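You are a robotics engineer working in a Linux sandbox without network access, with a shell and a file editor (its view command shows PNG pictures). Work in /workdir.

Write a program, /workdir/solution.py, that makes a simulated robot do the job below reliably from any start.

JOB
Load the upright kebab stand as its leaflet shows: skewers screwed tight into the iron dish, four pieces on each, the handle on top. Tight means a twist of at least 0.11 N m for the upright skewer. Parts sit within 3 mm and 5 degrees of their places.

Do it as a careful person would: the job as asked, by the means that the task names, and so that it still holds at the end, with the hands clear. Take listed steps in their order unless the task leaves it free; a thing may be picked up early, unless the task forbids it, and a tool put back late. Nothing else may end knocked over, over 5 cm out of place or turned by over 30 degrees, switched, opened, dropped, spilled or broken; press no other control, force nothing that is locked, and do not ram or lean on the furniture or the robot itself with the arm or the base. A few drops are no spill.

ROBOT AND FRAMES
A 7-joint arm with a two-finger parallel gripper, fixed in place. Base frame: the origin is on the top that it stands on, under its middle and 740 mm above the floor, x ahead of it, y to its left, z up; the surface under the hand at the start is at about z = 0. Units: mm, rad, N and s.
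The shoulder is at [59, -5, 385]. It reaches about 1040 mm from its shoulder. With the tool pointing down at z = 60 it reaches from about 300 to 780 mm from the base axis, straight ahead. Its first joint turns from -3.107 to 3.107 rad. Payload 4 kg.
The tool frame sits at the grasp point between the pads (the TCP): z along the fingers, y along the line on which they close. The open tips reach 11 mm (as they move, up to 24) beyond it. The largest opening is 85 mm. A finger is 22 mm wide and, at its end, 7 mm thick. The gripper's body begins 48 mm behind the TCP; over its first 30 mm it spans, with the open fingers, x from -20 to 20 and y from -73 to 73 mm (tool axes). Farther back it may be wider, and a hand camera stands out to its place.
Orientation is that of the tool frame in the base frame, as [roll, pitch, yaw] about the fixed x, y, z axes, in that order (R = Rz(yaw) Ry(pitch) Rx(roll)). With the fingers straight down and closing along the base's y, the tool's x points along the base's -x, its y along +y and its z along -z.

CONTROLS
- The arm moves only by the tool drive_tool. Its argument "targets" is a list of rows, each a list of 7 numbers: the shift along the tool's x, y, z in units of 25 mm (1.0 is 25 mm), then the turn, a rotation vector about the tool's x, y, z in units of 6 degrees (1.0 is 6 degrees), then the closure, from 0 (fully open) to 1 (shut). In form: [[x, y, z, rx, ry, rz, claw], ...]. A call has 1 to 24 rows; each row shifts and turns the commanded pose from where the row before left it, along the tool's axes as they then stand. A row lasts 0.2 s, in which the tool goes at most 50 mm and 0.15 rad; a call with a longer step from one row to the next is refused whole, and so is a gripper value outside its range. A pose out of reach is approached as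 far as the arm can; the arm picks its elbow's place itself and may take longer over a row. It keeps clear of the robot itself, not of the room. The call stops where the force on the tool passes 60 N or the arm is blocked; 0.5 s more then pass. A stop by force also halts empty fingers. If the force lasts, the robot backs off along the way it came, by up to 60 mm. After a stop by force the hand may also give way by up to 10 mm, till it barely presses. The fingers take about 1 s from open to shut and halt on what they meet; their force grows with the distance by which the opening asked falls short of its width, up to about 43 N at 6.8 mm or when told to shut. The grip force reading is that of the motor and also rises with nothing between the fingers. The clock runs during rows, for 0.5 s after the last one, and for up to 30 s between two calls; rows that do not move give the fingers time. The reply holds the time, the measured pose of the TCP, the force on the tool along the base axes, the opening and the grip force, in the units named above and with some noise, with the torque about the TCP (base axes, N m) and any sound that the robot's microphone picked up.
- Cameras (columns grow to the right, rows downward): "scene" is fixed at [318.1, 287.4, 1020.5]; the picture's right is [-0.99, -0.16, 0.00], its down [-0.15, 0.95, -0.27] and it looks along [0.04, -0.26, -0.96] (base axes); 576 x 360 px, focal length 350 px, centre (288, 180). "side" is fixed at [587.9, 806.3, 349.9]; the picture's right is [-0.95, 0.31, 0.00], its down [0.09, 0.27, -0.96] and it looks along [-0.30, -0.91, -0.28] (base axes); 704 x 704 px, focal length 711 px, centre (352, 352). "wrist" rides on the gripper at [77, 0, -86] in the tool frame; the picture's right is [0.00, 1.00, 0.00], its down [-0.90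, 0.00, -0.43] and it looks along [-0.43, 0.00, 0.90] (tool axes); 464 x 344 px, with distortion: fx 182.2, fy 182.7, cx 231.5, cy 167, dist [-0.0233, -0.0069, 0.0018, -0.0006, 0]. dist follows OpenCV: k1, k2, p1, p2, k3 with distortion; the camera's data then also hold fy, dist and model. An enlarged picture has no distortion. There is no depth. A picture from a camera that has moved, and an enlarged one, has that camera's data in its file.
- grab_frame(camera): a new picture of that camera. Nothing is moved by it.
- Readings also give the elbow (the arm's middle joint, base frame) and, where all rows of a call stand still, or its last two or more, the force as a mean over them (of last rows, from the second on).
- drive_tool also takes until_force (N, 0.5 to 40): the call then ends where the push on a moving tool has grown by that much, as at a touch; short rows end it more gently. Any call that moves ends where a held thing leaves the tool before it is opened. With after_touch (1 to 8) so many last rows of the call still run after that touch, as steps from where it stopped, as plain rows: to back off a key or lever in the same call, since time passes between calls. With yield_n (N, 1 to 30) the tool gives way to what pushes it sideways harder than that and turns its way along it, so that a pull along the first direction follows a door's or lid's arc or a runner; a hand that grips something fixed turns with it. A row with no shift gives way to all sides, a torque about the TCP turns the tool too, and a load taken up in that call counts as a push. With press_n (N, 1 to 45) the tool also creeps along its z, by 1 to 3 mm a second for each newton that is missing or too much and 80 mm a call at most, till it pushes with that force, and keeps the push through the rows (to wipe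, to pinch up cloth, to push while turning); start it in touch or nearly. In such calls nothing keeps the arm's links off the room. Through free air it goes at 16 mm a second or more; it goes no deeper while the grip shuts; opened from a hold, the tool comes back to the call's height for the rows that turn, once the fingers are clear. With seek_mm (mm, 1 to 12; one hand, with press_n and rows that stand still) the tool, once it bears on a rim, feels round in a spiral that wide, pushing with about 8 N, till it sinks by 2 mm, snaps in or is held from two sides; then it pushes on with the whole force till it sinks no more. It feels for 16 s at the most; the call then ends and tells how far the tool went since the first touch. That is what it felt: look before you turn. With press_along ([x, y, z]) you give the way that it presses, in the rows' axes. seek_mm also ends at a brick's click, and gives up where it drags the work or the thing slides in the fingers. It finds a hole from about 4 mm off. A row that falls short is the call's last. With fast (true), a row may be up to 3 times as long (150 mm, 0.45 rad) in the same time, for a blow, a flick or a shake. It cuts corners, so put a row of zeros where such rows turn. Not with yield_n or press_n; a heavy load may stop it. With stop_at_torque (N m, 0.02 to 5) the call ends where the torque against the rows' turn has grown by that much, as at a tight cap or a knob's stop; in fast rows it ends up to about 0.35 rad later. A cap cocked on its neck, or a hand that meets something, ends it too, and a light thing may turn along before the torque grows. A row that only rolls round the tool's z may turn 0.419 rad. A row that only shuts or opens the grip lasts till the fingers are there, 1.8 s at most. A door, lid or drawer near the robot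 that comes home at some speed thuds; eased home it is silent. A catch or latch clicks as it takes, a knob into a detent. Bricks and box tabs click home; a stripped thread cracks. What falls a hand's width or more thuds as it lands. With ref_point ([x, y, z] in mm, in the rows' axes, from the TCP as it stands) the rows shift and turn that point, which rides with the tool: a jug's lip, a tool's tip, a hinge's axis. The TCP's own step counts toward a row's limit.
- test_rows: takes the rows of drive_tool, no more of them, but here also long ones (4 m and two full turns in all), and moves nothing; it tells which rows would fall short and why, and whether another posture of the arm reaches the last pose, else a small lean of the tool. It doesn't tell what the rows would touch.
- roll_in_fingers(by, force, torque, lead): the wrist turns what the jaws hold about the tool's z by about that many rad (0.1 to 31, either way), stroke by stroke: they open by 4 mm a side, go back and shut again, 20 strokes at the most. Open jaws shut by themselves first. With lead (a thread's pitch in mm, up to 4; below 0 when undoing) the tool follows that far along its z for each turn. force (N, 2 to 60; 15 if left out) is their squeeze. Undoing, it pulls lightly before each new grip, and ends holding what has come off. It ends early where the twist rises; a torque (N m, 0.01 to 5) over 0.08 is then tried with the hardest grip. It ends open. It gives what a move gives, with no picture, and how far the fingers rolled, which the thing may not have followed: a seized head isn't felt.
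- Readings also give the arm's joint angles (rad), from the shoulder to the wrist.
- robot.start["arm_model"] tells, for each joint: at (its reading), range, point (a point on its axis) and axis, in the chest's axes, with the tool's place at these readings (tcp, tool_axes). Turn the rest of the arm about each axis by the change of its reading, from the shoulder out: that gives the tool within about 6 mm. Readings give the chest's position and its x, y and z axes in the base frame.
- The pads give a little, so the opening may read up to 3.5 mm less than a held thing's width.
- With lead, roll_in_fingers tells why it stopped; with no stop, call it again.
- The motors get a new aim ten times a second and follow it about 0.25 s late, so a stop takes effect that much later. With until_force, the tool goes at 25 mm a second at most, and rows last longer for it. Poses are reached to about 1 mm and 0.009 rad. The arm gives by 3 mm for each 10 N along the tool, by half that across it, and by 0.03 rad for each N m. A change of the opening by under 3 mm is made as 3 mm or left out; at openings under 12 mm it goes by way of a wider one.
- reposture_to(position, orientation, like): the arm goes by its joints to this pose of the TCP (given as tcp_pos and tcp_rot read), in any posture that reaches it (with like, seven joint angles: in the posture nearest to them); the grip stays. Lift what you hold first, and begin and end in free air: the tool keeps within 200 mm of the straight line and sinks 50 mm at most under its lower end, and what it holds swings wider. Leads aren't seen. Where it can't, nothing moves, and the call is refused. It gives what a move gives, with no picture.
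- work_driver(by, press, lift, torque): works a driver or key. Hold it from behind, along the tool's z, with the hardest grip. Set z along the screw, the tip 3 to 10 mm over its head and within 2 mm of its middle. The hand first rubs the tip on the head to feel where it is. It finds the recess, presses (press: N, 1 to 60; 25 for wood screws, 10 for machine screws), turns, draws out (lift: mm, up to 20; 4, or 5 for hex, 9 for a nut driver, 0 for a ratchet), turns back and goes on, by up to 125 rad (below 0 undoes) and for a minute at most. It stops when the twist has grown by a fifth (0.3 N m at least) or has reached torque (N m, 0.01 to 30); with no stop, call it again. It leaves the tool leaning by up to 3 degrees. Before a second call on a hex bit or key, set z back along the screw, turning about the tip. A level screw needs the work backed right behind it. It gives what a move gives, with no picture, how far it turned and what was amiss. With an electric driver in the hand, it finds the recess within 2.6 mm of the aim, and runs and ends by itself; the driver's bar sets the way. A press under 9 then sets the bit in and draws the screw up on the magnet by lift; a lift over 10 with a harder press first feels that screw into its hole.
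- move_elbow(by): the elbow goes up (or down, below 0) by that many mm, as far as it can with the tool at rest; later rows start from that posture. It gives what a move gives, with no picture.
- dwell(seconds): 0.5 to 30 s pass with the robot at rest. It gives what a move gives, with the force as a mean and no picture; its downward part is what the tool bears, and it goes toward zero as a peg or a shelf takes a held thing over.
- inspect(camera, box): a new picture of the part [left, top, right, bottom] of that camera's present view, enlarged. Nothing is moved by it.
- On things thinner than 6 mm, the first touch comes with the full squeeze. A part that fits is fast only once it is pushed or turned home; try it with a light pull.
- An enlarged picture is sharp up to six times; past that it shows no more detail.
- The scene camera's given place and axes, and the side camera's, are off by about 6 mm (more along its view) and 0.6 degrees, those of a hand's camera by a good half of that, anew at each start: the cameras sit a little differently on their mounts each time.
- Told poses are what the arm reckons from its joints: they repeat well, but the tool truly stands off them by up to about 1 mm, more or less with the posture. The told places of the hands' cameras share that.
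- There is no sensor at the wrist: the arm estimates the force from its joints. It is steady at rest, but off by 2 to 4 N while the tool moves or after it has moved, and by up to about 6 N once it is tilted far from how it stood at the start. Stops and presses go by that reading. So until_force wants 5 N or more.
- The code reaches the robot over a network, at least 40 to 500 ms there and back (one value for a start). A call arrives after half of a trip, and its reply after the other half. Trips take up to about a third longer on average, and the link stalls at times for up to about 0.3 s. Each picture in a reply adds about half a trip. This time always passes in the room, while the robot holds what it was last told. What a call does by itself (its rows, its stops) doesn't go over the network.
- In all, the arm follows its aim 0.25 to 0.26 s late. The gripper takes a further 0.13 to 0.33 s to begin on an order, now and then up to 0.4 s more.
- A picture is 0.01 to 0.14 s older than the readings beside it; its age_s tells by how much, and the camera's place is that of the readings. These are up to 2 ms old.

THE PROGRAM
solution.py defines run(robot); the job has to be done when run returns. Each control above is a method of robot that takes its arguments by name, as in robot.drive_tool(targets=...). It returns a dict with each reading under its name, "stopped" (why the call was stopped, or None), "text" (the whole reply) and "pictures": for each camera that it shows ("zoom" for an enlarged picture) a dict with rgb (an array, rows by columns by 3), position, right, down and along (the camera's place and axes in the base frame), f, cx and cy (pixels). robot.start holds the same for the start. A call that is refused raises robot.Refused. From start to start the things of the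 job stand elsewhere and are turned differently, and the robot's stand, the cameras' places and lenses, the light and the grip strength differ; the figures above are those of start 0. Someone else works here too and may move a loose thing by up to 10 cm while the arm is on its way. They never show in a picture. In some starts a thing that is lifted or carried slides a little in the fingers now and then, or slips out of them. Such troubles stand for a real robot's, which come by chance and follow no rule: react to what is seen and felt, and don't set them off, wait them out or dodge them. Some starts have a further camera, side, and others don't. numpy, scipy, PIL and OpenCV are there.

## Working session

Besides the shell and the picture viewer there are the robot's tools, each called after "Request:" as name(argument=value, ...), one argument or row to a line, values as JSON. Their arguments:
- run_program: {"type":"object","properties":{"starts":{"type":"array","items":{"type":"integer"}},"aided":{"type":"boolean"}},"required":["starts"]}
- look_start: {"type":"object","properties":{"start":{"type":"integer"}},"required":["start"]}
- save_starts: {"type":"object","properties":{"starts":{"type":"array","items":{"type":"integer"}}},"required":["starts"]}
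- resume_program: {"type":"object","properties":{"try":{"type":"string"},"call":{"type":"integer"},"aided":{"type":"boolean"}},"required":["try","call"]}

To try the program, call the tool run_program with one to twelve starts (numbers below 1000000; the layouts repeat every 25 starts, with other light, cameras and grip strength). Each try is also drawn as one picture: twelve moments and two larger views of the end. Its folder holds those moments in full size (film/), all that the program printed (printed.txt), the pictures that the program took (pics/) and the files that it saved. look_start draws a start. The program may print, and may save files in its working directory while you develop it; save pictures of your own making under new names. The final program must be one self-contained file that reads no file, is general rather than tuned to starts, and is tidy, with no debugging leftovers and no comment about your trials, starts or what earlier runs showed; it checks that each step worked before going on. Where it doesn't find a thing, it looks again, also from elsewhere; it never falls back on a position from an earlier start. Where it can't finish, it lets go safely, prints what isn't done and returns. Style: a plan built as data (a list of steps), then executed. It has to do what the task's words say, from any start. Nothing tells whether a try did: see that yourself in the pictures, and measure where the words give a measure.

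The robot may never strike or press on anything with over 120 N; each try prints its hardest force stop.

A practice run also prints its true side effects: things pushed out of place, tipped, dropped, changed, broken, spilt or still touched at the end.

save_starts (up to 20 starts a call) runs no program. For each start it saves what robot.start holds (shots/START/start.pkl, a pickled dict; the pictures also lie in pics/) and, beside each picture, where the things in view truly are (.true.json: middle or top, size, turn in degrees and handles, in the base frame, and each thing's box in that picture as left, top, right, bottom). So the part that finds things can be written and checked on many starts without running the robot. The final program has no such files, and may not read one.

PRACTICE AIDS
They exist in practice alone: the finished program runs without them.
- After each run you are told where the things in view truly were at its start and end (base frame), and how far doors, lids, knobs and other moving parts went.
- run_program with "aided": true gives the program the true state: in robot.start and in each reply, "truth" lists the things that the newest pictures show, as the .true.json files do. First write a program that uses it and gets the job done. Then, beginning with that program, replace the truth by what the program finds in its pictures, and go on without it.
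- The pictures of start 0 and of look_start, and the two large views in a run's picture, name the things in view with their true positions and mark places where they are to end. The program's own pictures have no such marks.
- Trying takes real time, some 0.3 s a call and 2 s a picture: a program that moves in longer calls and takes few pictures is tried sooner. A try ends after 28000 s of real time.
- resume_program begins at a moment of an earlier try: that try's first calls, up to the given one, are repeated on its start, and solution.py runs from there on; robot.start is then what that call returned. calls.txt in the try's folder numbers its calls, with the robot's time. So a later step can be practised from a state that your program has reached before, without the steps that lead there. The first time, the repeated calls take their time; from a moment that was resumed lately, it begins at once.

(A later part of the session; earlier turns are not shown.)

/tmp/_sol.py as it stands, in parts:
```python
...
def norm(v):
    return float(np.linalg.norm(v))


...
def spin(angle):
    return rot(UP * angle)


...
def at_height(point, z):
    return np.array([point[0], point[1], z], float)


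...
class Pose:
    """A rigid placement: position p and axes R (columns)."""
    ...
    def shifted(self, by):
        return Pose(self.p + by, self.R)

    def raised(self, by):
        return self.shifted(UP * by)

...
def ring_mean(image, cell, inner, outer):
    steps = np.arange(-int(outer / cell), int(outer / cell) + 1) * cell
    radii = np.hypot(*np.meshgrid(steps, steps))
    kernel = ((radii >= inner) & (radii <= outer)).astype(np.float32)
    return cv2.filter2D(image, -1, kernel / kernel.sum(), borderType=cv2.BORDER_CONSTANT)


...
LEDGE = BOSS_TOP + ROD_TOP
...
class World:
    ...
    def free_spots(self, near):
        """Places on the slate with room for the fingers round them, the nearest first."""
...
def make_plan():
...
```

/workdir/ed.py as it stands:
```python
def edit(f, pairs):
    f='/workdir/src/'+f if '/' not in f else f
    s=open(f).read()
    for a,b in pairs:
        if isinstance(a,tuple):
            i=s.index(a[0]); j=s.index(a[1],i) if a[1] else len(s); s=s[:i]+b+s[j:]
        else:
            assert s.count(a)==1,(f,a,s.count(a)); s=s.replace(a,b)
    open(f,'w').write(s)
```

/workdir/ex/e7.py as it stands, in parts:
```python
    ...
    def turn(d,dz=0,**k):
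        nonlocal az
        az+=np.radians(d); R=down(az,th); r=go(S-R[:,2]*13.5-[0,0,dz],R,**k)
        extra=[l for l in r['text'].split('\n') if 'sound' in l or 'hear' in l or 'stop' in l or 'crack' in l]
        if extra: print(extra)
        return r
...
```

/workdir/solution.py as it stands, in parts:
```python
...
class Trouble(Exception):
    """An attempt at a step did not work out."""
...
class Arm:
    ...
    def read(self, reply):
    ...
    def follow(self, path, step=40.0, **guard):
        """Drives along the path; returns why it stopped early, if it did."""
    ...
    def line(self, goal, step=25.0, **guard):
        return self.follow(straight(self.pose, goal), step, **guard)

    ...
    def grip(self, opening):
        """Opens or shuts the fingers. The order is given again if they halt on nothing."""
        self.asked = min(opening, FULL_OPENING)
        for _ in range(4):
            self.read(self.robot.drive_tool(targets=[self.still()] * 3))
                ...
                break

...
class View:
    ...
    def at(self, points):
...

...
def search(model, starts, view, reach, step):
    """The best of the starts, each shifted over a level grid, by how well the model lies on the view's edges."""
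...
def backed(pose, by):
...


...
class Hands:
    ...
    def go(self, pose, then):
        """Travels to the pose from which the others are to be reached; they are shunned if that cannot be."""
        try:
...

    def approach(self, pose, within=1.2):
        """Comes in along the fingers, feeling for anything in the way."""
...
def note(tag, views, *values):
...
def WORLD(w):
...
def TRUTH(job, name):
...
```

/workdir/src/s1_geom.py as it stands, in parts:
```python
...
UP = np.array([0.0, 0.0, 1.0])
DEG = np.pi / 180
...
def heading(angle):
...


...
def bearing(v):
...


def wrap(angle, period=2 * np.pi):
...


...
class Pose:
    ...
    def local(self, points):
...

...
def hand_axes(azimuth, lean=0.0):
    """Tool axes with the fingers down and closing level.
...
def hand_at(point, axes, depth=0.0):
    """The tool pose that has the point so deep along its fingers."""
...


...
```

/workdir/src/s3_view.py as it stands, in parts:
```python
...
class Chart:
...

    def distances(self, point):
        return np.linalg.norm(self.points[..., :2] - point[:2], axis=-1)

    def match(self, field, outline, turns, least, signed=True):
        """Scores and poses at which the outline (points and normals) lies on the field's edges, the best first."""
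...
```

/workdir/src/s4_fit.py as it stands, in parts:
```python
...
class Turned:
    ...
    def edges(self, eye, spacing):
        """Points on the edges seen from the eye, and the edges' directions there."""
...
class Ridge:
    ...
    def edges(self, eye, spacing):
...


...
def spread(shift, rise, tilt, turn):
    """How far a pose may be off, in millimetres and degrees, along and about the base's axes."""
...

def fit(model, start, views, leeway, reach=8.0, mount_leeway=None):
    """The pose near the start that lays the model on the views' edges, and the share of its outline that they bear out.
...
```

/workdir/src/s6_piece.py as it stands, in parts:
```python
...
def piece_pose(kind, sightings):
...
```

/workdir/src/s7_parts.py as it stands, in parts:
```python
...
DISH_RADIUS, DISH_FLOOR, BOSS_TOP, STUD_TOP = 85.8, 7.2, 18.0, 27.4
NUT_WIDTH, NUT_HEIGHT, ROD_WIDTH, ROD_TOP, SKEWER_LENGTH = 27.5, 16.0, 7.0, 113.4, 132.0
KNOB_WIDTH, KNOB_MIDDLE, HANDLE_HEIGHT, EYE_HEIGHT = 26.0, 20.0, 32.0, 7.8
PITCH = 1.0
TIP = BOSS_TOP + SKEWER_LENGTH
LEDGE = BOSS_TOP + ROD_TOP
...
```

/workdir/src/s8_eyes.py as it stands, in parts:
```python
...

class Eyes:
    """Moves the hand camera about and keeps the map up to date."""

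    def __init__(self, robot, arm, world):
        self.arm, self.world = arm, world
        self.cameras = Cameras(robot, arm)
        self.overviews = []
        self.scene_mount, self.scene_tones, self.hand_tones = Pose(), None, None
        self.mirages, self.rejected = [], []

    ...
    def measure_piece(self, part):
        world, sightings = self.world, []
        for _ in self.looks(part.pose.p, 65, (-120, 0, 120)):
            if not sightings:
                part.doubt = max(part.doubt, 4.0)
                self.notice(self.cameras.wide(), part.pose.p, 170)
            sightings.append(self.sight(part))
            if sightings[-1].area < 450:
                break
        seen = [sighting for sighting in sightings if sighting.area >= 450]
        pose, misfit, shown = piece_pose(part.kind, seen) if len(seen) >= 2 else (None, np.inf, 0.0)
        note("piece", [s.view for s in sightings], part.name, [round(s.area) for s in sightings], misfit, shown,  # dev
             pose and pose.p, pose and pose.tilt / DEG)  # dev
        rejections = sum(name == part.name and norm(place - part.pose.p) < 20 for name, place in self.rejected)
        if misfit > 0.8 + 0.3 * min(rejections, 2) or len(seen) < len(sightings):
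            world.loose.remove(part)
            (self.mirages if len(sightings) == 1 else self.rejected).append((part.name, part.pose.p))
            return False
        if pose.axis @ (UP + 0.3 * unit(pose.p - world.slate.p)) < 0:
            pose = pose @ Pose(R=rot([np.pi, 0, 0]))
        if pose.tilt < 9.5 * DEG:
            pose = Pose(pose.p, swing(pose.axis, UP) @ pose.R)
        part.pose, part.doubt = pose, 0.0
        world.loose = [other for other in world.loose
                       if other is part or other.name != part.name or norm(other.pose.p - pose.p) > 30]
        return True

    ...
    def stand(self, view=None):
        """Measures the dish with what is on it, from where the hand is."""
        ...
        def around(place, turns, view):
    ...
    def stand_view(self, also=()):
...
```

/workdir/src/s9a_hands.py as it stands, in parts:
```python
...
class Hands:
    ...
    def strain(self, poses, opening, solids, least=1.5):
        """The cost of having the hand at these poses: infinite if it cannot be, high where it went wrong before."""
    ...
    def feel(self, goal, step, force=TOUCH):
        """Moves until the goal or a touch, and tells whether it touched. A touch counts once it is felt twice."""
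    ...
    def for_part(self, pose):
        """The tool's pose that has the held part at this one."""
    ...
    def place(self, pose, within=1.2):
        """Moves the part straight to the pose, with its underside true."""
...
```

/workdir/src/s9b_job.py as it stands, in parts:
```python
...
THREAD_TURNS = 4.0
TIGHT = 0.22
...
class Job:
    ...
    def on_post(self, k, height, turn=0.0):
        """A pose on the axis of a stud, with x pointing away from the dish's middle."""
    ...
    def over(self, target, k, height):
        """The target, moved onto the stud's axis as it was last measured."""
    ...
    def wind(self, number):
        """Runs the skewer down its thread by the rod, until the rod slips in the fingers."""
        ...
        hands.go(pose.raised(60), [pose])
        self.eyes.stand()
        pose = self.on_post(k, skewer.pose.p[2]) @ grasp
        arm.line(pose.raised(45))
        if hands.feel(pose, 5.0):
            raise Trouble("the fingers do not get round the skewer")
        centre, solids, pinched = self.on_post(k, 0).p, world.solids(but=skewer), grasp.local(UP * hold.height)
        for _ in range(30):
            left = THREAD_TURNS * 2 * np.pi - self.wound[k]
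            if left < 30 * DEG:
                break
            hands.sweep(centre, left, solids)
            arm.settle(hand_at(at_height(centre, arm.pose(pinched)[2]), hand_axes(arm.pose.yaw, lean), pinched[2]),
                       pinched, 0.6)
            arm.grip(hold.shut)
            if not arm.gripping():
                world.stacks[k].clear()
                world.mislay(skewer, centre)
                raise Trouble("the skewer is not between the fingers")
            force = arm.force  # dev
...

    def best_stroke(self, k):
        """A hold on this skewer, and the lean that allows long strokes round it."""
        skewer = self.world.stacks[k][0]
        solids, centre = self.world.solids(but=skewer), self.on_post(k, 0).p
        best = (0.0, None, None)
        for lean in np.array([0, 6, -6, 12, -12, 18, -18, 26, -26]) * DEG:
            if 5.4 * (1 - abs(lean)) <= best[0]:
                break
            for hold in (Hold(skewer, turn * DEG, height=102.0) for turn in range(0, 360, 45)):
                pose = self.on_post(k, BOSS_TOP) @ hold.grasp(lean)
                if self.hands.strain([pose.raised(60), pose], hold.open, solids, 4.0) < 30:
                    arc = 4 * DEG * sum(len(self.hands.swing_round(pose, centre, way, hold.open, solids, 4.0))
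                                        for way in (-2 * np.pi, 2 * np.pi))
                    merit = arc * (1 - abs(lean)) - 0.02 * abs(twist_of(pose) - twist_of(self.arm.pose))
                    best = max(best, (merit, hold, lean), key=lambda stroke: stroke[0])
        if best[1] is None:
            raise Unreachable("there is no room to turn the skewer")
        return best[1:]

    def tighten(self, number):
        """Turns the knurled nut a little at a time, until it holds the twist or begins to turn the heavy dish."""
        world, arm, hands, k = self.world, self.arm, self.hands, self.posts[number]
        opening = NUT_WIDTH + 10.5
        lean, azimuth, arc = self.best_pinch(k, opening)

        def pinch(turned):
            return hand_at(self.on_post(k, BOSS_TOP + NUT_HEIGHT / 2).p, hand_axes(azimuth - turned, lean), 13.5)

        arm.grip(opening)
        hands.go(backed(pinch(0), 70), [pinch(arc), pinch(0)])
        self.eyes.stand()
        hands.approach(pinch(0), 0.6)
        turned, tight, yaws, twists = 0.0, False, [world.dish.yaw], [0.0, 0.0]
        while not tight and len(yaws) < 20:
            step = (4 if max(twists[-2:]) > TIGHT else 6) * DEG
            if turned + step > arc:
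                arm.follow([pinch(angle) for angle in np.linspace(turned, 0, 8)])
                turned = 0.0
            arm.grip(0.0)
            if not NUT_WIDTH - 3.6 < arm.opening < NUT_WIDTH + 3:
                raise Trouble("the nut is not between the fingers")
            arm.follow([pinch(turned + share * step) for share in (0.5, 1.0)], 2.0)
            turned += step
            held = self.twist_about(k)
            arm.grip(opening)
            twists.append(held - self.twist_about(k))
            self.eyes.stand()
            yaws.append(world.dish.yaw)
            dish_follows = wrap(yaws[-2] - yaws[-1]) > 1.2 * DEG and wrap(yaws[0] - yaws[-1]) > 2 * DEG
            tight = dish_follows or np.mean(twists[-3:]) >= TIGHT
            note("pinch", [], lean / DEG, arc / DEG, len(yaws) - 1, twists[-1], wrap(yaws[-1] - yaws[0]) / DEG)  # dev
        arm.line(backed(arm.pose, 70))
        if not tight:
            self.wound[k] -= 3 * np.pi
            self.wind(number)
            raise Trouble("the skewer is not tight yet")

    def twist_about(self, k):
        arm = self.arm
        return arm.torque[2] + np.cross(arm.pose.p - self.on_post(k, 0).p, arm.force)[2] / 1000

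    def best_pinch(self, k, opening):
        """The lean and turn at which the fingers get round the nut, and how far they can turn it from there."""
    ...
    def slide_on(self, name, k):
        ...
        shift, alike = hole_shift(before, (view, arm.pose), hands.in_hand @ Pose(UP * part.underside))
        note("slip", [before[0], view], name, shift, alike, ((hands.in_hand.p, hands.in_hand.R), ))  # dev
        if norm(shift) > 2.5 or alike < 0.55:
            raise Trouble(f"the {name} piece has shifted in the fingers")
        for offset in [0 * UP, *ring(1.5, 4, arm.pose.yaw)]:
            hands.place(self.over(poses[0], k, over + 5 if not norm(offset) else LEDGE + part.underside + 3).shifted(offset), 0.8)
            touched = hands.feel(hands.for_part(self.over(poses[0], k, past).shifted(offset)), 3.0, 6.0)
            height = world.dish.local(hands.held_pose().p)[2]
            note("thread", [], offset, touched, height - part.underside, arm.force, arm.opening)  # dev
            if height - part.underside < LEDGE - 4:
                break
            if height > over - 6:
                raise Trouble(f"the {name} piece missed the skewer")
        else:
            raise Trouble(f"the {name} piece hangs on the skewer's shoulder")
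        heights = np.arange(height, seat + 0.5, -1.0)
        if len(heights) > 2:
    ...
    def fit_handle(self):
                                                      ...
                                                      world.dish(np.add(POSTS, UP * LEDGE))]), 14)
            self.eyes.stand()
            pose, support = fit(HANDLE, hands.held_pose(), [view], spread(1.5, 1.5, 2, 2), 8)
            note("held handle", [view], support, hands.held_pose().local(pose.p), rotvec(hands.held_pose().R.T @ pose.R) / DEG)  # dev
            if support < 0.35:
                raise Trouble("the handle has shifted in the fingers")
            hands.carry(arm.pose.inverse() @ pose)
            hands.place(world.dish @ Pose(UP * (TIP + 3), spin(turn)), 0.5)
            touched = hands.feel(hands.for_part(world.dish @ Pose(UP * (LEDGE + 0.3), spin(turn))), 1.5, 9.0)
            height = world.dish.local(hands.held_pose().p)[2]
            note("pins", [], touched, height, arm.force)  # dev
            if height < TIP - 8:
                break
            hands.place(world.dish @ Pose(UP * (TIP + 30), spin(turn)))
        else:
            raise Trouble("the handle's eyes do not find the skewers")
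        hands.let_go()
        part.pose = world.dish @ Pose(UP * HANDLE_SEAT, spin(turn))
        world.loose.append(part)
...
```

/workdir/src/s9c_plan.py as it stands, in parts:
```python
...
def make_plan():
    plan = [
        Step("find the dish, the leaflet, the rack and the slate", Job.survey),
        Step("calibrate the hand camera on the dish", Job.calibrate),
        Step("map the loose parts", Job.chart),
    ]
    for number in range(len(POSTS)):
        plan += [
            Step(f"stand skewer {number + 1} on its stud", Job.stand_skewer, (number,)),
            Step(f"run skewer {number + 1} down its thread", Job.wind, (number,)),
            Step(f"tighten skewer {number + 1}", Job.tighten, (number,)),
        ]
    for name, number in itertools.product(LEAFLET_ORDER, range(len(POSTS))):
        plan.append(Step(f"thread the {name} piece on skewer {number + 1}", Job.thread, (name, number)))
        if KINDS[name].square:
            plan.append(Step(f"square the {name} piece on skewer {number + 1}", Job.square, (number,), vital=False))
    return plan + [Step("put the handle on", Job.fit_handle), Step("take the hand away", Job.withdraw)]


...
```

```bash
cd /workdir; python - <<'E'
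from ed import edit
edit('src/s7_parts.py',[("PITCH = 1.0\n","PITCH, KNURLS = 1.0, 24\n")])
edit('src/s8_eyes.py',[("class Eyes:\n",'''def knurl_wave(view, foot):
    """The knurls of the nut that stands here, as a complex number whose angle follows the nut's turn."""
    angles = bearing(foot.local(view.pose.p)) + np.arange(-50, 50.1, 0.5) * DEG
    flank = np.array([heading(angle) for angle in angles])[:, None] * 13.5 + np.arange(3.0, 14.0)[:, None] * UP
    light = np.nan_to_num(view.at(foot(flank))[..., 0]).mean(1)
    ripple = (light - ndimage.gaussian_filter1d(light, 16)) * np.hanning(len(light))
    return np.mean(ripple * np.exp(1j * KNURLS * angles))


class Eyes:
''')])
edit('src/s9b_job.py',[(("    def tighten(self, number):","    def twist_about(self, k):"),'''    def tighten(self, number):
        """Turns the knurled nut a little at a time, with the hardest grip.

        It is tight once it holds the twist, begins to turn the heavy dish, or stands still as the fingers slip.
        """
        world, arm, hands, k = self.world, self.arm, self.hands, self.posts[number]
        if not world.stacks[k] or self.unwound(k):
            self.wind(number)
        opening = NUT_WIDTH + 10.5
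        lean, azimuth, arc = self.best_pinch(k, opening)

        def pinch(turned):
            return hand_at(self.on_post(k, BOSS_TOP + NUT_HEIGHT / 2).p, hand_axes(azimuth - turned, lean), 13.5)

        arm.grip(opening)
        hands.go(backed(pinch(0), 70), [pinch(arc), pinch(0)])
        self.eyes.stand()
        hands.approach(pinch(0), 0.6)
        turned, tight, yaws, twists, waves = 0.0, False, [world.dish.yaw], [0.0, 0.0], []
        while not tight and len(waves) < 14:
            step = (4 if max(twists[-2:]) > TIGHT else 6) * DEG
            if turned + step > arc:
                arm.follow([pinch(angle) for angle in np.linspace(turned, 0, 8)])
                turned = 0.0
            arm.grip(0.0)
            if not NUT_WIDTH - 3.6 < arm.opening < NUT_WIDTH + 3:
                raise Trouble("the nut is not between the fingers")
            arm.follow([pinch(turned + share * step) for share in (0.5, 1.0)], 2.0)
            turned += step
            held = self.twist_about(k)
            arm.grip(opening)
            twists.append(held - self.twist_about(k))
            view = self.eyes.stand_view()
            self.eyes.stand(view)
            yaws.append(world.dish.yaw)
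            waves.append(knurl_wave(view, self.on_post(k, BOSS_TOP)))
            dish_follows = wrap(yaws[-2] - yaws[-1]) > 1.2 * DEG and wrap(yaws[0] - yaws[-1]) > 2 * DEG
            nut_stands = len(waves) >= 6 and abs(sum(waves[-4:])) > 0.88 * np.abs(waves[-4:]).sum()
            tight = dish_follows or nut_stands or np.mean(twists[-3:]) >= TIGHT
            note("pinch", [], lean / DEG, arc / DEG, len(yaws) - 1, twists[-1], wrap(yaws[-1] - yaws[0]) / DEG, dish_follows, nut_stands)  # dev
        arm.line(backed(arm.pose, 70))
        if not tight:
            self.wound[k] -= 3 * np.pi
            raise Trouble("the skewer is not tight yet")

'''),
("""            left = THREAD_TURNS * 2 * np.pi - self.wound[k]
            if left < 30 * DEG:
                break
""","""            left = self.unwound(k)
            if not left:
                break
"""),
("    def best_stroke(self, k):",'''    def unwound(self, k):
        """The angle by which the rod is still to be turned, or zero if that is not worth a stroke."""
        left = THREAD_TURNS * 2 * np.pi - self.wound[k]
        return left if left >= 30 * DEG else 0.0

    def best_stroke(self, k):'''),
])
edit('src/s9c_plan.py',[('Job.tighten, (number,)),','Job.tighten, (number,), vital=False),')])
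E
cat > build.py <<'E'
import glob,sys
def source(extra=()):
    return ''.join(open(f).read() for f in sorted(glob.glob('/workdir/src/s*.py')))+''.join('\n\n'+open(f).read() for f in extra)
def final():
    return ''.join(l for l in source().splitlines(True) if not l.rstrip().endswith('# dev'))
if __name__=='__main__':
    open('/workdir/solution.py','w').write(source(sys.argv[1:]) if sys.argv[1:] else final())
E
python build.py; wc -l solution.py; grep -nE "note\(|WORLD|TRUTH|# dev" solution.py; awk 'length>120 {print FILENAME": "FNR": "length}' solution.py; cat src/s1_geom.py src/s4_fit.py
```

```text
2392 solution.py
solution.py: 1060: 122
solution.py: 1299: 124
solution.py: 1677: 121
solution.py: 1901: 125
solution.py: 2176: 131
solution.py: 2241: 130


# --------------------------------------------------------------------------
# Geometry
# --------------------------------------------------------------------------

UP = np.array([0.0, 0.0, 1.0])
DEG = np.pi / 180


def unit(v):
    v = np.asarray(v, float)
    return v / np.maximum(np.linalg.norm(v, axis=-1, keepdims=True), 1e-12)


def norm(v):
    return float(np.linalg.norm(v))


def rot(vector):
    return cv2.Rodrigues(np.asarray(vector, float))[0]


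def rotvec(matrix):
    return Rotation.from_matrix(matrix).as_rotvec()


def spin(angle):
    return rot(UP * angle)


def heading(angle):
    return np.array([np.cos(angle), np.sin(angle), 0.0])


def ring(radius, count, phase=0.0):
    return [heading(phase + k * 2 * np.pi / count) * radius for k in range(count)]


def bearing(v):
    return float(np.arctan2(v[1], v[0]))


def wrap(angle, period=2 * np.pi):
    return (angle + period / 2) % period - period / 2


def angle_between(a, b):
    return float(np.arccos(np.clip(unit(a) @ unit(b), -1, 1)))


def swing(a, b):
    """The least rotation that takes direction a to direction b."""
    return rot(unit(np.cross(a, b)) * angle_between(a, b))


def at_height(point, z):
    return np.array([point[0], point[1], z], float)


def meeting(origins, directions):
    """The point that is nearest to all these lines."""
    across = np.eye(3) - np.einsum("ki,kj->kij", directions, directions)
    return np.linalg.solve(across.sum(0), np.einsum("kij,kj->i", across, origins))


class Pose:
    """A rigid placement: position p and axes R (columns)."""

    def __init__(self, p=(0, 0, 0), R=None):
        self.p = np.array(p, float)
        self.R = np.eye(3) if R is None else np.array(R, float)

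    def __matmul__(self, other):
        return Pose(self.p + self.R @ other.p, self.R @ other.R)

    def __call__(self, points):
        return np.asarray(points, float) @ self.R.T + self.p

    def local(self, points):
        return (np.asarray(points, float) - self.p) @ self.R

    def inverse(self):
        return Pose(-self.R.T @ self.p, self.R.T)

    def shifted(self, by):
        return Pose(self.p + by, self.R)

    def raised(self, by):
        return self.shifted(UP * by)

    def turned(self, R, about):
        return Pose(about + R @ (self.p - about), R @ self.R)

    def nudged(self, change):
        """Shifted by change[:3] and turned about itself by change[3:]."""
        return Pose(self.p + change[:3], rot(change[3:6]) @ self.R)

    @property
    def axis(self):
        return self.R[:, 2]

    @property
    def yaw(self):
        return bearing(self.R[:, 0])

    @property
    def tilt(self):
        return angle_between(self.axis, UP)


def hand_axes(azimuth, lean=0.0):
    """Tool axes with the fingers down and closing level.

    The camera is on the side of the azimuth; a positive lean moves the wrist
    to that side, so that the camera comes lower.
    """
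    x = heading(azimuth)
    return np.column_stack([x, np.cross(-UP, x), -UP]) @ rot([0, -lean, 0])


def hand_at(point, axes, depth=0.0):
    """The tool pose that has the point so deep along its fingers."""
    return Pose(point - axes[:, 2] * depth, axes)


class Solid:
    """An obstacle: a box, a cylinder or a ring, grown by a margin."""

    def __init__(self, shape, pose, half, grow=0.0):
        self.shape, self.pose, self.grow = shape, pose, grow
        self.half = np.array(half, float)

    def distance(self, points):
        q = self.pose.local(points)
        if self.shape == "box":
            over = np.abs(q) - self.half
        else:
            radial = np.hypot(q[..., 0], q[..., 1]) - self.half[0]
            if self.shape == "ring":
                radial = np.abs(radial) - self.half[1]
            over = np.stack([radial, np.abs(q[..., 2]) - self.half[-1]], -1)
        outside = np.sqrt((np.maximum(over, 0) ** 2).sum(-1))
        return outside + np.minimum(over.max(-1), 0) - self.grow


def post(pose, radius, low, high, grow=0.0):
    """A cylinder along the pose's z axis."""
    return Solid("cylinder", pose @ Pose([0, 0, (low + high) / 2]), [radius, (high - low) / 2], grow)


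def block(pose, low, high, grow=0.0):
    low, high = np.array(low, float), np.array(high, float)
    return Solid("box", pose @ Pose((low + high) / 2), (high - low) / 2, grow)


def balls_in_box(low, high, largest=9.0):
    """Balls (x, y, z, radius) that line a box from within."""
    low, high = np.minimum(low, high), np.maximum(low, high)
    radius = min(largest, (high - low).min() / 2)
    counts = np.ceil((high - low - 2 * radius) / (1.6 * radius) - 1e-6).astype(int) + 1
    index = np.indices(counts).reshape(3, -1).T
    index = index[((index == 0) | (index == counts - 1)).any(1)]
    centres = low + radius + index / np.maximum(counts - 1, 1) * (high - low - 2 * radius)
    return np.column_stack([centres, np.full(len(centres), radius)])


def balls_along(start, end, radius):
    count = int(norm(np.subtract(end, start)) / max(radius, 6)) + 2
    return np.column_stack([np.linspace(start, end, count), np.full(count, radius)])


def clearance(poses, balls, solids, enough=40.0):
    """For each pose, the least gap between the balls it carries and the solids."""
    R = np.array([pose.R for pose in poses])
    p = np.array([pose.p for pose in poses])
    centres = balls[:, :3] @ R.transpose(0, 2, 1) + p[:, None]
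    middle = centres.mean(1)
    reach = (np.linalg.norm(balls[:, :3] - balls[:, :3].mean(0), axis=1) + balls[:, 3]).max()
    gaps = np.full(len(poses), enough)
    for solid in solids:
        near = solid.distance(middle) < reach + enough
        if near.any():
            gaps[near] = np.minimum(gaps[near], (solid.distance(centres[near]) - balls[:, 3]).min(1))
    return gaps


# --------------------------------------------------------------------------
# Fitting models of the metal parts to the edges in pictures
# --------------------------------------------------------------------------


class Turned:
    """A round body: its profile, the circles that show as edges, and the heights between which its flanks show."""

    def __init__(self, profile, rims=(), flanks=(), bore=0.0, at=(0, 0, 0)):
        self.radii, self.heights = np.array(profile, float).T
        self.rims, self.flanks, self.bore, self.at = rims, flanks, bore, np.array(at, float)

    def moved(self, to):
        return Turned(np.column_stack([self.radii, self.heights]), self.rims, self.flanks, self.bore, self.at + to)

    def radius(self, z):
        return np.interp(z, self.heights, self.radii, left=0, right=0)

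    def holds(self, points):
        q = points - self.at
        radial = np.hypot(q[..., 0], q[..., 1])
        return ((radial < self.radius(q[..., 2]) - 0.2) & (radial > self.bore + 0.2 * bool(self.bore))
                & (q[..., 2] < self.heights[-1] - 0.2))

    def edges(self, eye, spacing):
        """Points on the edges seen from the eye, and the edges' directions there."""
        for radius, z in self.rims:
            points, normals = circle(radius, int(np.clip(2 * np.pi * radius / spacing, 14, 100)))
            yield flat(points, z) + self.at, flat(normals @ [[0, 1], [-1, 0]], 0)
        to_eye = eye - self.at
        for low, high in self.flanks:
            z = np.linspace(low, high, int(np.clip((high - low) / spacing, 3, 30)) + 2)[1:-1]
            slope = (self.radius(z[-1]) - self.radius(z[0])) / (z[-1] - z[0])
            cosine = (self.radius(z[0]) + slope * (to_eye[2] - z[0])) / max(norm(to_eye[:2]), 1e-6)
            for side in (-1, 1) if abs(cosine) < 0.9 else ():
                out = heading(bearing(to_eye) + side * np.arccos(cosine))
                yield self.at + np.outer(self.radius(z), out) + np.outer(z, UP), np.tile(UP + slope * out, (len(z), 1))


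class Ridge:
    """A straight edge."""

    def __init__(self, start, end):
        self.start, self.end = np.array(start, float), np.array(end, float)

    def holds(self, points):
        return np.zeros(points.shape[:-1], bool)

    def edges(self, eye, spacing):
        points = np.linspace(self.start, self.end, int(np.clip(norm(self.end - self.start) / spacing, 3, 16)))
        yield points, np.tile(unit(self.end - self.start), (len(points), 1))


def outline(model, pose, view, spacing=4.0):
    """The model's edge points that the view shows, in the model's frame, and the edges' normals in the picture."""
    eye = pose.local(view.pose.p)
    step = spacing / max(view.scale(pose.p), 0.1)
    points, tangents = (np.vstack(part) for part in zip(*(edge for body in model for edge in body.edges(eye, step))))
    pixels = view.project(pose(points))
    shown = ((pixels > 3) & (pixels < np.array(view.rgb.shape[1::-1]) - 4)).all(1)
    points, tangents, pixels = points[shown], tangents[shown], pixels[shown]
    sight = points[:, None] + unit(eye - points)[:, None] * np.geomspace(0.6, min(norm(eye), 260), 80)[:, None]
    hidden = np.zeros(len(points), bool)
    for body in model:
        hidden |= body.holds(sight).any(1)
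    for solid in view.blinds:
        hidden |= (solid.distance(pose(sight[:, 25:])) < 0).any(1)
    along = unit(view.project(pose(points + 0.1 * tangents)) - pixels)
    return points[~hidden], along[~hidden] @ [[0, 1], [-1, 0]]


def edge_offsets(view, pixels, normals, reach):
    """For each point, how far along its normal the likeliest edge lies, and from 0 to 1 how clear that edge is."""
    steps = np.arange(-reach - 2, reach + 2.01, 0.5)
    across = pixels[:, None] + normals[:, None] * steps[:, None]
    along = (normals @ [[0, 1], [-1, 0]])[:, None]
    profile = np.nan_to_num(np.mean([sample(view.smooth, across + k * along) for k in (-1.5, 0, 1.5)], 0))
    rise = np.linalg.norm(profile[:, 2:] - profile[:, :-2], axis=-1)
    rise /= np.sqrt(np.median(profile.mean(-1), 1, keepdims=True) + 30)
    middle, before, after = rise[:, 1:-1], rise[:, :-2], rise[:, 2:]
    clear = middle ** 2 / (middle ** 2 + 0.5 ** 2)
    merit = clear * middle ** 0.3 * (middle >= before) * (middle > after) * np.exp(-(steps[2:-2] / reach) ** 2)
    best = np.arange(len(pixels)), merit.argmax(1)
    bend = np.minimum(before[best] - 2 * middle[best] + after[best], -1e-6)
    shift = np.clip(0.25 * (before[best] - after[best]) / bend, -0.25, 0.25)
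    return steps[2:-2][best[1]] + shift, clear[best] * (merit[best] > 0)


def spread(shift, rise, tilt, turn):
    """How far a pose may be off, in millimetres and degrees, along and about the base's axes."""
    return np.array([shift, shift, rise, tilt * DEG, tilt * DEG, turn * DEG])


def fit(model, start, views, leeway, reach=8.0, mount_leeway=None):
    """The pose near the start that lays the model on the views' edges, and the share of its outline that they bear out.

    With mount_leeway the views' common mount is fitted too.
    """
    leeway = leeway if mount_leeway is None else np.concatenate([leeway, mount_leeway])
    change, mount = np.zeros(len(leeway)), views[0].mount

    def place(numbers):
        if mount_leeway is not None:
            for view in views:
                view.seat(mount.nudged(numbers[6:]))
        return start.nudged(numbers)

    def positions(numbers):
        pose = place(numbers)
        return np.concatenate([(view.project(pose(points)) * normals).sum(1)
                               for view, (points, normals) in zip(views, outlines)])

    for width in [*np.geomspace(reach, 2.5, 5), 2.0, 2.0]:
        pose = place(change)
        outlines = [outline(model, pose, view) for view in views]
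        if sum(len(points) for points, _ in outlines) < 20:
            return start, 0.0
        offsets, clear = np.hstack([edge_offsets(view, view.project(pose(points)), normals, width)
                                    for view, (points, normals) in zip(views, outlines) if len(points)])
        now = positions(change)
        slope = np.column_stack([(positions(change + 1e-3 * step) - now) / 1e-3 for step in np.diag(leeway)])
        misses = offsets
        for _ in range(4):
            weights = 0.3 * clear / (1 + (misses / (0.25 * width)) ** 2)
            step = np.linalg.solve(slope.T * weights @ slope + np.eye(len(leeway)),
                                   slope.T * weights @ offsets - change / leeway)
            misses = offsets - slope @ step
        change = change + step * leeway
    return place(change), float(np.mean(clear * (np.abs(misses) < 1.0)))


def level_grid(reach, step):
    steps = np.arange(-int(reach / step), int(reach / step) + 1) * step
    return flat(np.stack(np.meshgrid(steps, steps), -1).reshape(-1, 2), 0)


def search(model, starts, view, reach, step):
    """The best of the starts, each shifted over a level grid, by how well the model lies on the view's edges."""
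    grain = max(1.0, 0.6 * step * view.scale(starts[0].p))
    gradients = [slopes(blur(channel, grain)) * grain for channel in np.moveaxis(view.smooth, -1, 0)]
    field = sum(doubled(g) for g in gradients) / (sum((g ** 2).sum(-1, keepdims=True) for g in gradients) + 60)
    shifts = level_grid(reach, step)
    best = (-1.0, starts[0])
    for start in starts:
        points, normals = outline(model, start, view, 7.0)
        if len(points) >= 10:
            seen = np.nan_to_num(sample(field, view.project(start(points) + shifts[:, None])))
            scores = (seen * doubled(normals)).sum((1, 2)) / (len(points) + 20)
            best = max(best, (scores.max(), start.shifted(shifts[scores.argmax()])), key=lambda found: found[0])
    return best[1]


def reconcile(views, places):
    """Seats the views so that they agree on a place on the counter that each shows a little off; gives that place."""
    marks = flat(circle(80, 4)[0], 15)
    seen = [view.project(place + marks) for view, place in zip(views, places)]
    mount, leeway = views[0].mount, spread(4, 4, 0.5, 0.5)

    def misses(numbers):
        for view in views:
            view.seat(mount.nudged(numbers[2:] * leeway))
        return np.concatenate([numbers[2:], *((view.project(at_height(numbers, 0) + marks) - pixels).ravel() / 2
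                                              for view, pixels in zip(views, seen))])

    best = optimize.least_squares(misses, [*places[-1][:2], *np.zeros(6)], loss="soft_l1").x
    misses(best)
    return at_height(best, 0)
```

```bash
cd /workdir; awk 'length>120 {print FNR": "$0}' solution.py; cat > lint.py <<'E'
import ast,re,collections,builtins
src=open('/workdir/solution.py').read(); tree=ast.parse(src)
words=collections.Counter()
for n in ast.walk(tree):
    if isinstance(n,ast.Name) and isinstance(n.ctx,ast.Load): words[n.id]+=1
    if isinstance(n,ast.Attribute) and isinstance(n.ctx,ast.Load): words[n.attr]+=1
defs=set()
for n in ast.walk(tree):
    if isinstance(n,(ast.FunctionDef,ast.ClassDef)):
        defs.add(n.name)
        if not words[n.name] and not n.name.startswith('__'): print('unused def',n.name)
    if isinstance(n,ast.Attribute) and isinstance(n.ctx,ast.Store) and not words[n.attr]: print('unused attr',n.attr,n.lineno)
    if isinstance(n,ast.Name) and isinstance(n.ctx,ast.Store): defs.add(n.id)
    if isinstance(n,ast.arg): defs.add(n.arg)
    if isinstance(n,ast.alias): defs.add(n.asname or n.name); (words[n.asname or n.name] or print('unused import',n.name))
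    if isinstance(n,ast.ExceptHandler) and n.name: defs.add(n.name)
for n in tree.body:
    if isinstance(n,ast.Assign):
        for m in ast.walk(n.targets[0]):
            if isinstance(m,ast.Name) and not words[m.id]: print('unused global',m.id)
for f in ast.walk(tree):
    if isinstance(f,ast.FunctionDef):
        loads={m.id for m in ast.walk(f) if isinstance(m,ast.Name) and isinstance(m.ctx,ast.Load)}
        st={m.id for m in ast.walk(f) if isinstance(m,ast.Name) and isinstance(m.ctx,ast.Store)}|{a.arg for a in f.args.args}
        for u in st-loads-{'_','self'}: print('unused local',f.name,u)
for n in ast.walk(tree):
    if isinstance(n,ast.Name) and n.id not in defs and not hasattr(builtins,n.id): print('UNDEFINED',n.id,n.lineno)
for i,l in enumerate(src.splitlines(),1):
    if len(l)>120 or l!=l.rstrip() or re.search(r'note\(|WORLD|TRUTH|truth|# dev',l): print('line',i,len(l),l.strip()[:60])
E
python lint.py; cat src/s6_piece.py
```

```text
1060:         dip = ring_mean(light * inside, 1 / scale, 5.5, 8) / np.maximum(cover, 0.01) - ring_mean(light, 1 / scale, 0, 3.2)
1299:     return fit(model, Pose(at_height(pose.p, 0), spin(pose.yaw)), views, spread(3, 0.5, 0.05, 2), 4, spread(3, 3, 0.4, 0.4))
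1677:             pose, support = max((pose, support), around(world.dish.p, range(-12, 13, 2), view), key=lambda fits: fits[1])
1901:         return [(3.0 * rank, [pose.raised(20 + part.sag), pose]) for rank, spot in enumerate(self.world.free_spots(near)[:6])
2176:                     cost += 4 * (10 - len(path)) + self.hands.strain([backed(path[-1], 70), backed(path[-1], 35)], opening, solids)
2241:             hands.place(self.over(poses[0], k, over + 5 if not norm(offset) else LEDGE + part.underside + 3).shifted(offset), 0.8)
unused def run
unused def distances
unused local edges eye
unused local measure_piece shown
unused local slide_on touched
unused local fit_handle touched
line 1060 122 dip = ring_mean(light * inside, 1 / scale, 5.5, 8) / np.maxi
line 1299 124 return fit(model, Pose(at_height(pose.p, 0), spin(pose.yaw))
line 1677 121 pose, support = max((pose, support), around(world.dish.p, ra
line 1901 125 return [(3.0 * rank, [pose.raised(20 + part.sag), pose]) for
line 2176 131 cost += 4 * (10 - len(path)) + self.hands.strain([backed(pat
line 2241 130 hands.place(self.over(poses[0], k, over + 5 if not norm(offs


# --------------------------------------------------------------------------
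# Measuring a piece of food from its silhouettes and its hole
# --------------------------------------------------------------------------


class Kind:
    """A rounded block with a hole along z.

    Its lumps make it look larger than it is to the touch; the powers of its
    corners and edges run from 1 (sharp) to 2 (round).
    """

    def __init__(self, name, size, looks, powers):
        self.name, (self.width, self.height) = name, size
        self.looks, self.powers = looks, powers
        self.square = powers[0] < 2

    def extent(self, directions):
        """How far the block reaches from its middle along these directions."""
        n, (width, height), (p, q) = np.abs(directions), self.looks, self.powers
        level = width / 2 * (n[..., 0] ** p + n[..., 1] ** p) ** (1 / p)
        return (level ** q + (height / 2 * n[..., 2]) ** q) ** (1 / q)


KINDS = {kind.name: kind for kind in (
    Kind("orange", (32.0, 28.0), (33.5, 29.5), (1.47, 1.27)),
    Kind("onion", (36.0, 18.0), (36.6, 18.6), (2.0, 1.27)),
    Kind("green", (31.0, 27.0), (32.2, 28.2), (1.36, 1.30)),
    Kind("paneer", (30.0, 20.0), (31.6, 21.6), (1.24, 1.34)),
)}


class Sighting:
    """One close view of a piece: the planes that touch its silhouette, and where it shows a dark hole."""

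    def __init__(self, view, kind, near, base):
        self.view, self.normals = view, np.zeros((0, 3))
        scale = view.scale(near)
        pixels = np.moveaxis(np.indices(view.rgb.shape[1::-1]), 0, -1).swapaxes(0, 1)
        radii = np.linalg.norm(np.cross(view.rays(pixels), near - view.pose.p), axis=-1)
        relative = blur(view.tones, 0.25 * scale) - base
        like = likeness(relative, kind.name)
        if kind.name == "paneer":
            light = relative[..., 0] + base[0]
            bright = light > min(np.percentile(light[(radii > 28) & (radii < 36)], 70) + 0.2, WHITE - 0.025)
            yellow = relative[..., 2] > 0.5 * np.percentile(relative[radii < 12][:, 2], 60)
            like = np.maximum(likeness(relative, "cream") * yellow, bright & (radii < 20))
        disc = cv2.getStructuringElement(cv2.MORPH_ELLIPSE, (int(1.2 * scale) * 2 + 1,) * 2)
        mask = ndimage.binary_fill_holes((like > 0.5) & (radii < 30)).astype(np.uint8)
        labels = cv2.connectedComponents(cv2.morphologyEx(mask, cv2.MORPH_OPEN, disc))[1]
        inner = labels[(radii < 15) & (labels > 0)]
        self.area = 0.0
        if len(inner) == 0:
            return
        hull = cv2.convexHull(cv2.findNonZero((labels == np.bincount(inner).argmax()).astype(np.uint8)))
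        self.area = cv2.contourArea(hull) / scale ** 2
        outward = circle(1, 36)[1]
        touch = hull[(hull[:, 0] @ outward.T).argmax(0), 0] + 0.5 * outward
        self.normals = unit(np.cross(view.rays(touch - outward @ [[0, 1], [-1, 0]] * 20), view.rays(touch)))
        self.normals *= np.sign((self.normals * (view.rays(touch + outward) - view.rays(touch))).sum(1))[:, None]
        self.hull = hull  # dev
        moments = cv2.moments(hull)
        self.middle = np.array([moments["m10"], moments["m01"]]) / moments["m00"]
        inside = cv2.fillConvexPoly(np.zeros(mask.shape, np.float32), hull, 1.0)
        light = np.log(view.smooth.max(-1) + 12)
        cover = ring_mean(inside, 1 / scale, 5.5, 8)
        dip = ring_mean(light * inside, 1 / scale, 5.5, 8) / np.maximum(cover, 0.01) - ring_mean(light, 1 / scale, 0, 3.2)
        self.dip = (dip * (cover > 0.8) * inside).astype(np.float32)


@functools.lru_cache(maxsize=None)
def orientations(square):
    """Rotations that cover the ways in which a piece can lie."""
    found = []
    for tilt in np.arange(0, 91, 7.5) * DEG:
        count = max(1, round(48 * np.sin(tilt)))
        for way, turn in itertools.product(np.arange(count) * 2 * np.pi / count, range(0, 90 if square else 1, 6)):
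            found.append(rot(heading(way) * tilt) @ spin(turn * DEG))
    return np.array(found)


def likeliest(kind, sightings, axes):
    """Of these orientations, the pose that suits the sightings best, its misfit, and how clearly its hole shows."""
    normals = np.vstack([s.normals for s in sightings])
    wanted = np.concatenate([s.normals @ s.view.pose.p for s in sightings]) - kind.extent(normals @ axes)
    weights = np.ones_like(wanted)
    for _ in range(4):
        weighted = weights[:, None] * normals.T
        centres = np.linalg.solve(weighted @ normals, weighted @ wanted[..., None])[..., 0]
        misses = wanted - centres @ normals.T
        weights = 1 / (1 + misses ** 2)
    misfit = np.log1p(misses ** 2).mean(1)
    shown, evidence = np.zeros(len(axes)), np.zeros(len(axes))
    for s in sightings:
        facing = (axes[:, :, 2] * unit(s.view.pose.p - centres)).sum(1)
        mouths = centres + axes[:, :, 2] * np.sign(facing)[:, None] * (kind.looks[1] / 2 - 0.5)
        dips = np.maximum(np.nan_to_num(sample(s.dip, s.view.project(mouths))), 0) / max(s.dip.max(), 0.8)
        trust = np.clip((np.abs(facing) - 0.4) / 0.3, 0, 1)
        evidence += dips * np.clip(np.abs(facing) / 0.4, 0, 1) - 0.25 * trust
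        shown = np.maximum(shown, dips * trust)
    best = np.argmin(misfit - evidence / len(sightings))
    return Pose(centres[best], axes[best]), misfit[best], shown[best]


def piece_pose(kind, sightings):
    rough = likeliest(kind, sightings, orientations(kind.square))[0]
    turns = np.array(list(itertools.product(np.arange(-7.5, 8, 1.5) * DEG, repeat=3)))
    return likeliest(kind, sightings, rough.R @ Rotation.from_rotvec(turns).as_matrix())


def hole_shift(before, after, mouth):
    """How far a held piece's top has moved between two views, along the tool's axes, and how alike it looks.

    Each view comes with the tool's pose; `mouth` is the pose of the hole's mouth in the tool's frame.
    """
    steps = np.arange(-20, 20.1, 0.25)
    grid = mouth.p + np.stack(np.meshgrid(steps, steps), -1) @ [unit(np.cross([0, 1, 0], mouth.axis)), [0, 1, 0]]
    charts = []
    for view, tool in (before, after):
        light = np.nan_to_num(sample(np.log(view.smooth.max(-1) + 12), view.project(tool(grid))))
        charts.append(blur(light, 1.5) - blur(light, 12))
    scores = cv2.matchTemplate(charts[1], charts[0][44:-44, 44:-44], cv2.TM_CCOEFF_NORMED)
    row, column = np.unravel_index(scores.argmax(), scores.shape)
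    return grid[row + 36, column + 36] - mouth.p, float(scores.max())
```

```bash
cd /workdir; python - <<'E'
from ed import edit
edit('src/s3_view.py',[('''    def distances(self, point):
        return np.linalg.norm(self.points[..., :2] - point[:2], axis=-1)

''','')])
edit('src/s4_fit.py',[('''    def edges(self, eye, spacing):
        points = np.linspace(self.start''','''    def edges(self, _eye, spacing):
        points = np.linspace(self.start''')])
edit('src/s6_piece.py',[
("        dip = ring_mean(light * inside, 1 / scale, 5.5, 8) / np.maximum(cover, 0.01) - ring_mean(light, 1 / scale, 0, 3.2)\n",
 "        around = ring_mean(light * inside, 1 / scale, 5.5, 8) / np.maximum(cover, 0.01)\n        dip = around - ring_mean(light, 1 / scale, 0, 3.2)\n"),
("the pose that suits the sightings best, its misfit, and how clearly its hole shows.","the pose that suits the sightings best, and its misfit."),
("    shown, evidence = np.zeros(len(axes)), np.zeros(len(axes))\n","    evidence = np.zeros(len(axes))\n"),
("        shown = np.maximum(shown, dips * trust)\n",""),
("misfit[best], shown[best]","misfit[best]")])
edit('src/s8_eyes.py',[
("    return fit(model, Pose(at_height(pose.p, 0), spin(pose.yaw)), views, spread(3, 0.5, 0.05, 2), 4, spread(3, 3, 0.4, 0.4))\n",
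 "    level = Pose(at_height(pose.p, 0), spin(pose.yaw))\n    return fit(model, level, views, spread(3, 0.5, 0.05, 2), 4, spread(3, 3, 0.4, 0.4))\n"),
("            pose, support = max((pose, support), around(world.dish.p, range(-12, 13, 2), view), key=lambda fits: fits[1])\n",
 "            wider = around(world.dish.p, range(-12, 13, 2), view)\n            pose, support = max((pose, support), wider, key=lambda result: result[1])\n"),
("pose, misfit, shown = piece_pose(part.kind, seen) if len(seen) >= 2 else (None, np.inf, 0.0)","pose, misfit = piece_pose(part.kind, seen) if len(seen) >= 2 else (None, np.inf)"),
("misfit, shown,  # dev","misfit,  # dev")])
edit('src/s9a_hands.py',[
("""        return [(3.0 * rank, [pose.raised(20 + part.sag), pose]) for rank, spot in enumerate(self.world.free_spots(near)[:6])
""","""        return [(3.0 * rank, [pose.raised(20 + part.sag), pose])
                for rank, spot in enumerate(self.world.free_spots(near)[:6])
""")])
edit('src/s9b_job.py',[
("                    cost += 4 * (10 - len(path)) + self.hands.strain([backed(path[-1], 70), backed(path[-1], 35)], opening, solids)\n",
 "                    way_out = [backed(path[-1], 70), backed(path[-1], 35)]\n                    cost += 4 * (10 - len(path)) + self.hands.strain(way_out, opening, solids)\n"),
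("""            hands.place(self.over(poses[0], k, over + 5 if not norm(offset) else LEDGE + part.underside + 3).shifted(offset), 0.8)
            touched = hands.feel(hands.for_part(self.over(poses[0], k, past)""","""            start = LEDGE + part.underside + 3 if norm(offset) else over + 5
            hands.place(self.over(poses[0], k, start).shifted(offset), 0.8)
            hands.feel(hands.for_part(self.over(poses[0], k, past)"""),
('offset, touched, height - part.underside','offset, height - part.underside'),
("            touched = hands.feel(hands.for_part(world.dish @ Pose(UP * (LEDGE + 0.3)","            hands.feel(hands.for_part(world.dish @ Pose(UP * (LEDGE + 0.3)"),
('note("pins", [], touched, height','note("pins", [], height')])
E
python build.py; python lint.py; python -c "import solution; print(len(solution.make_plan()))"
```

```text
unused def run
unused local edges _eye
35
```

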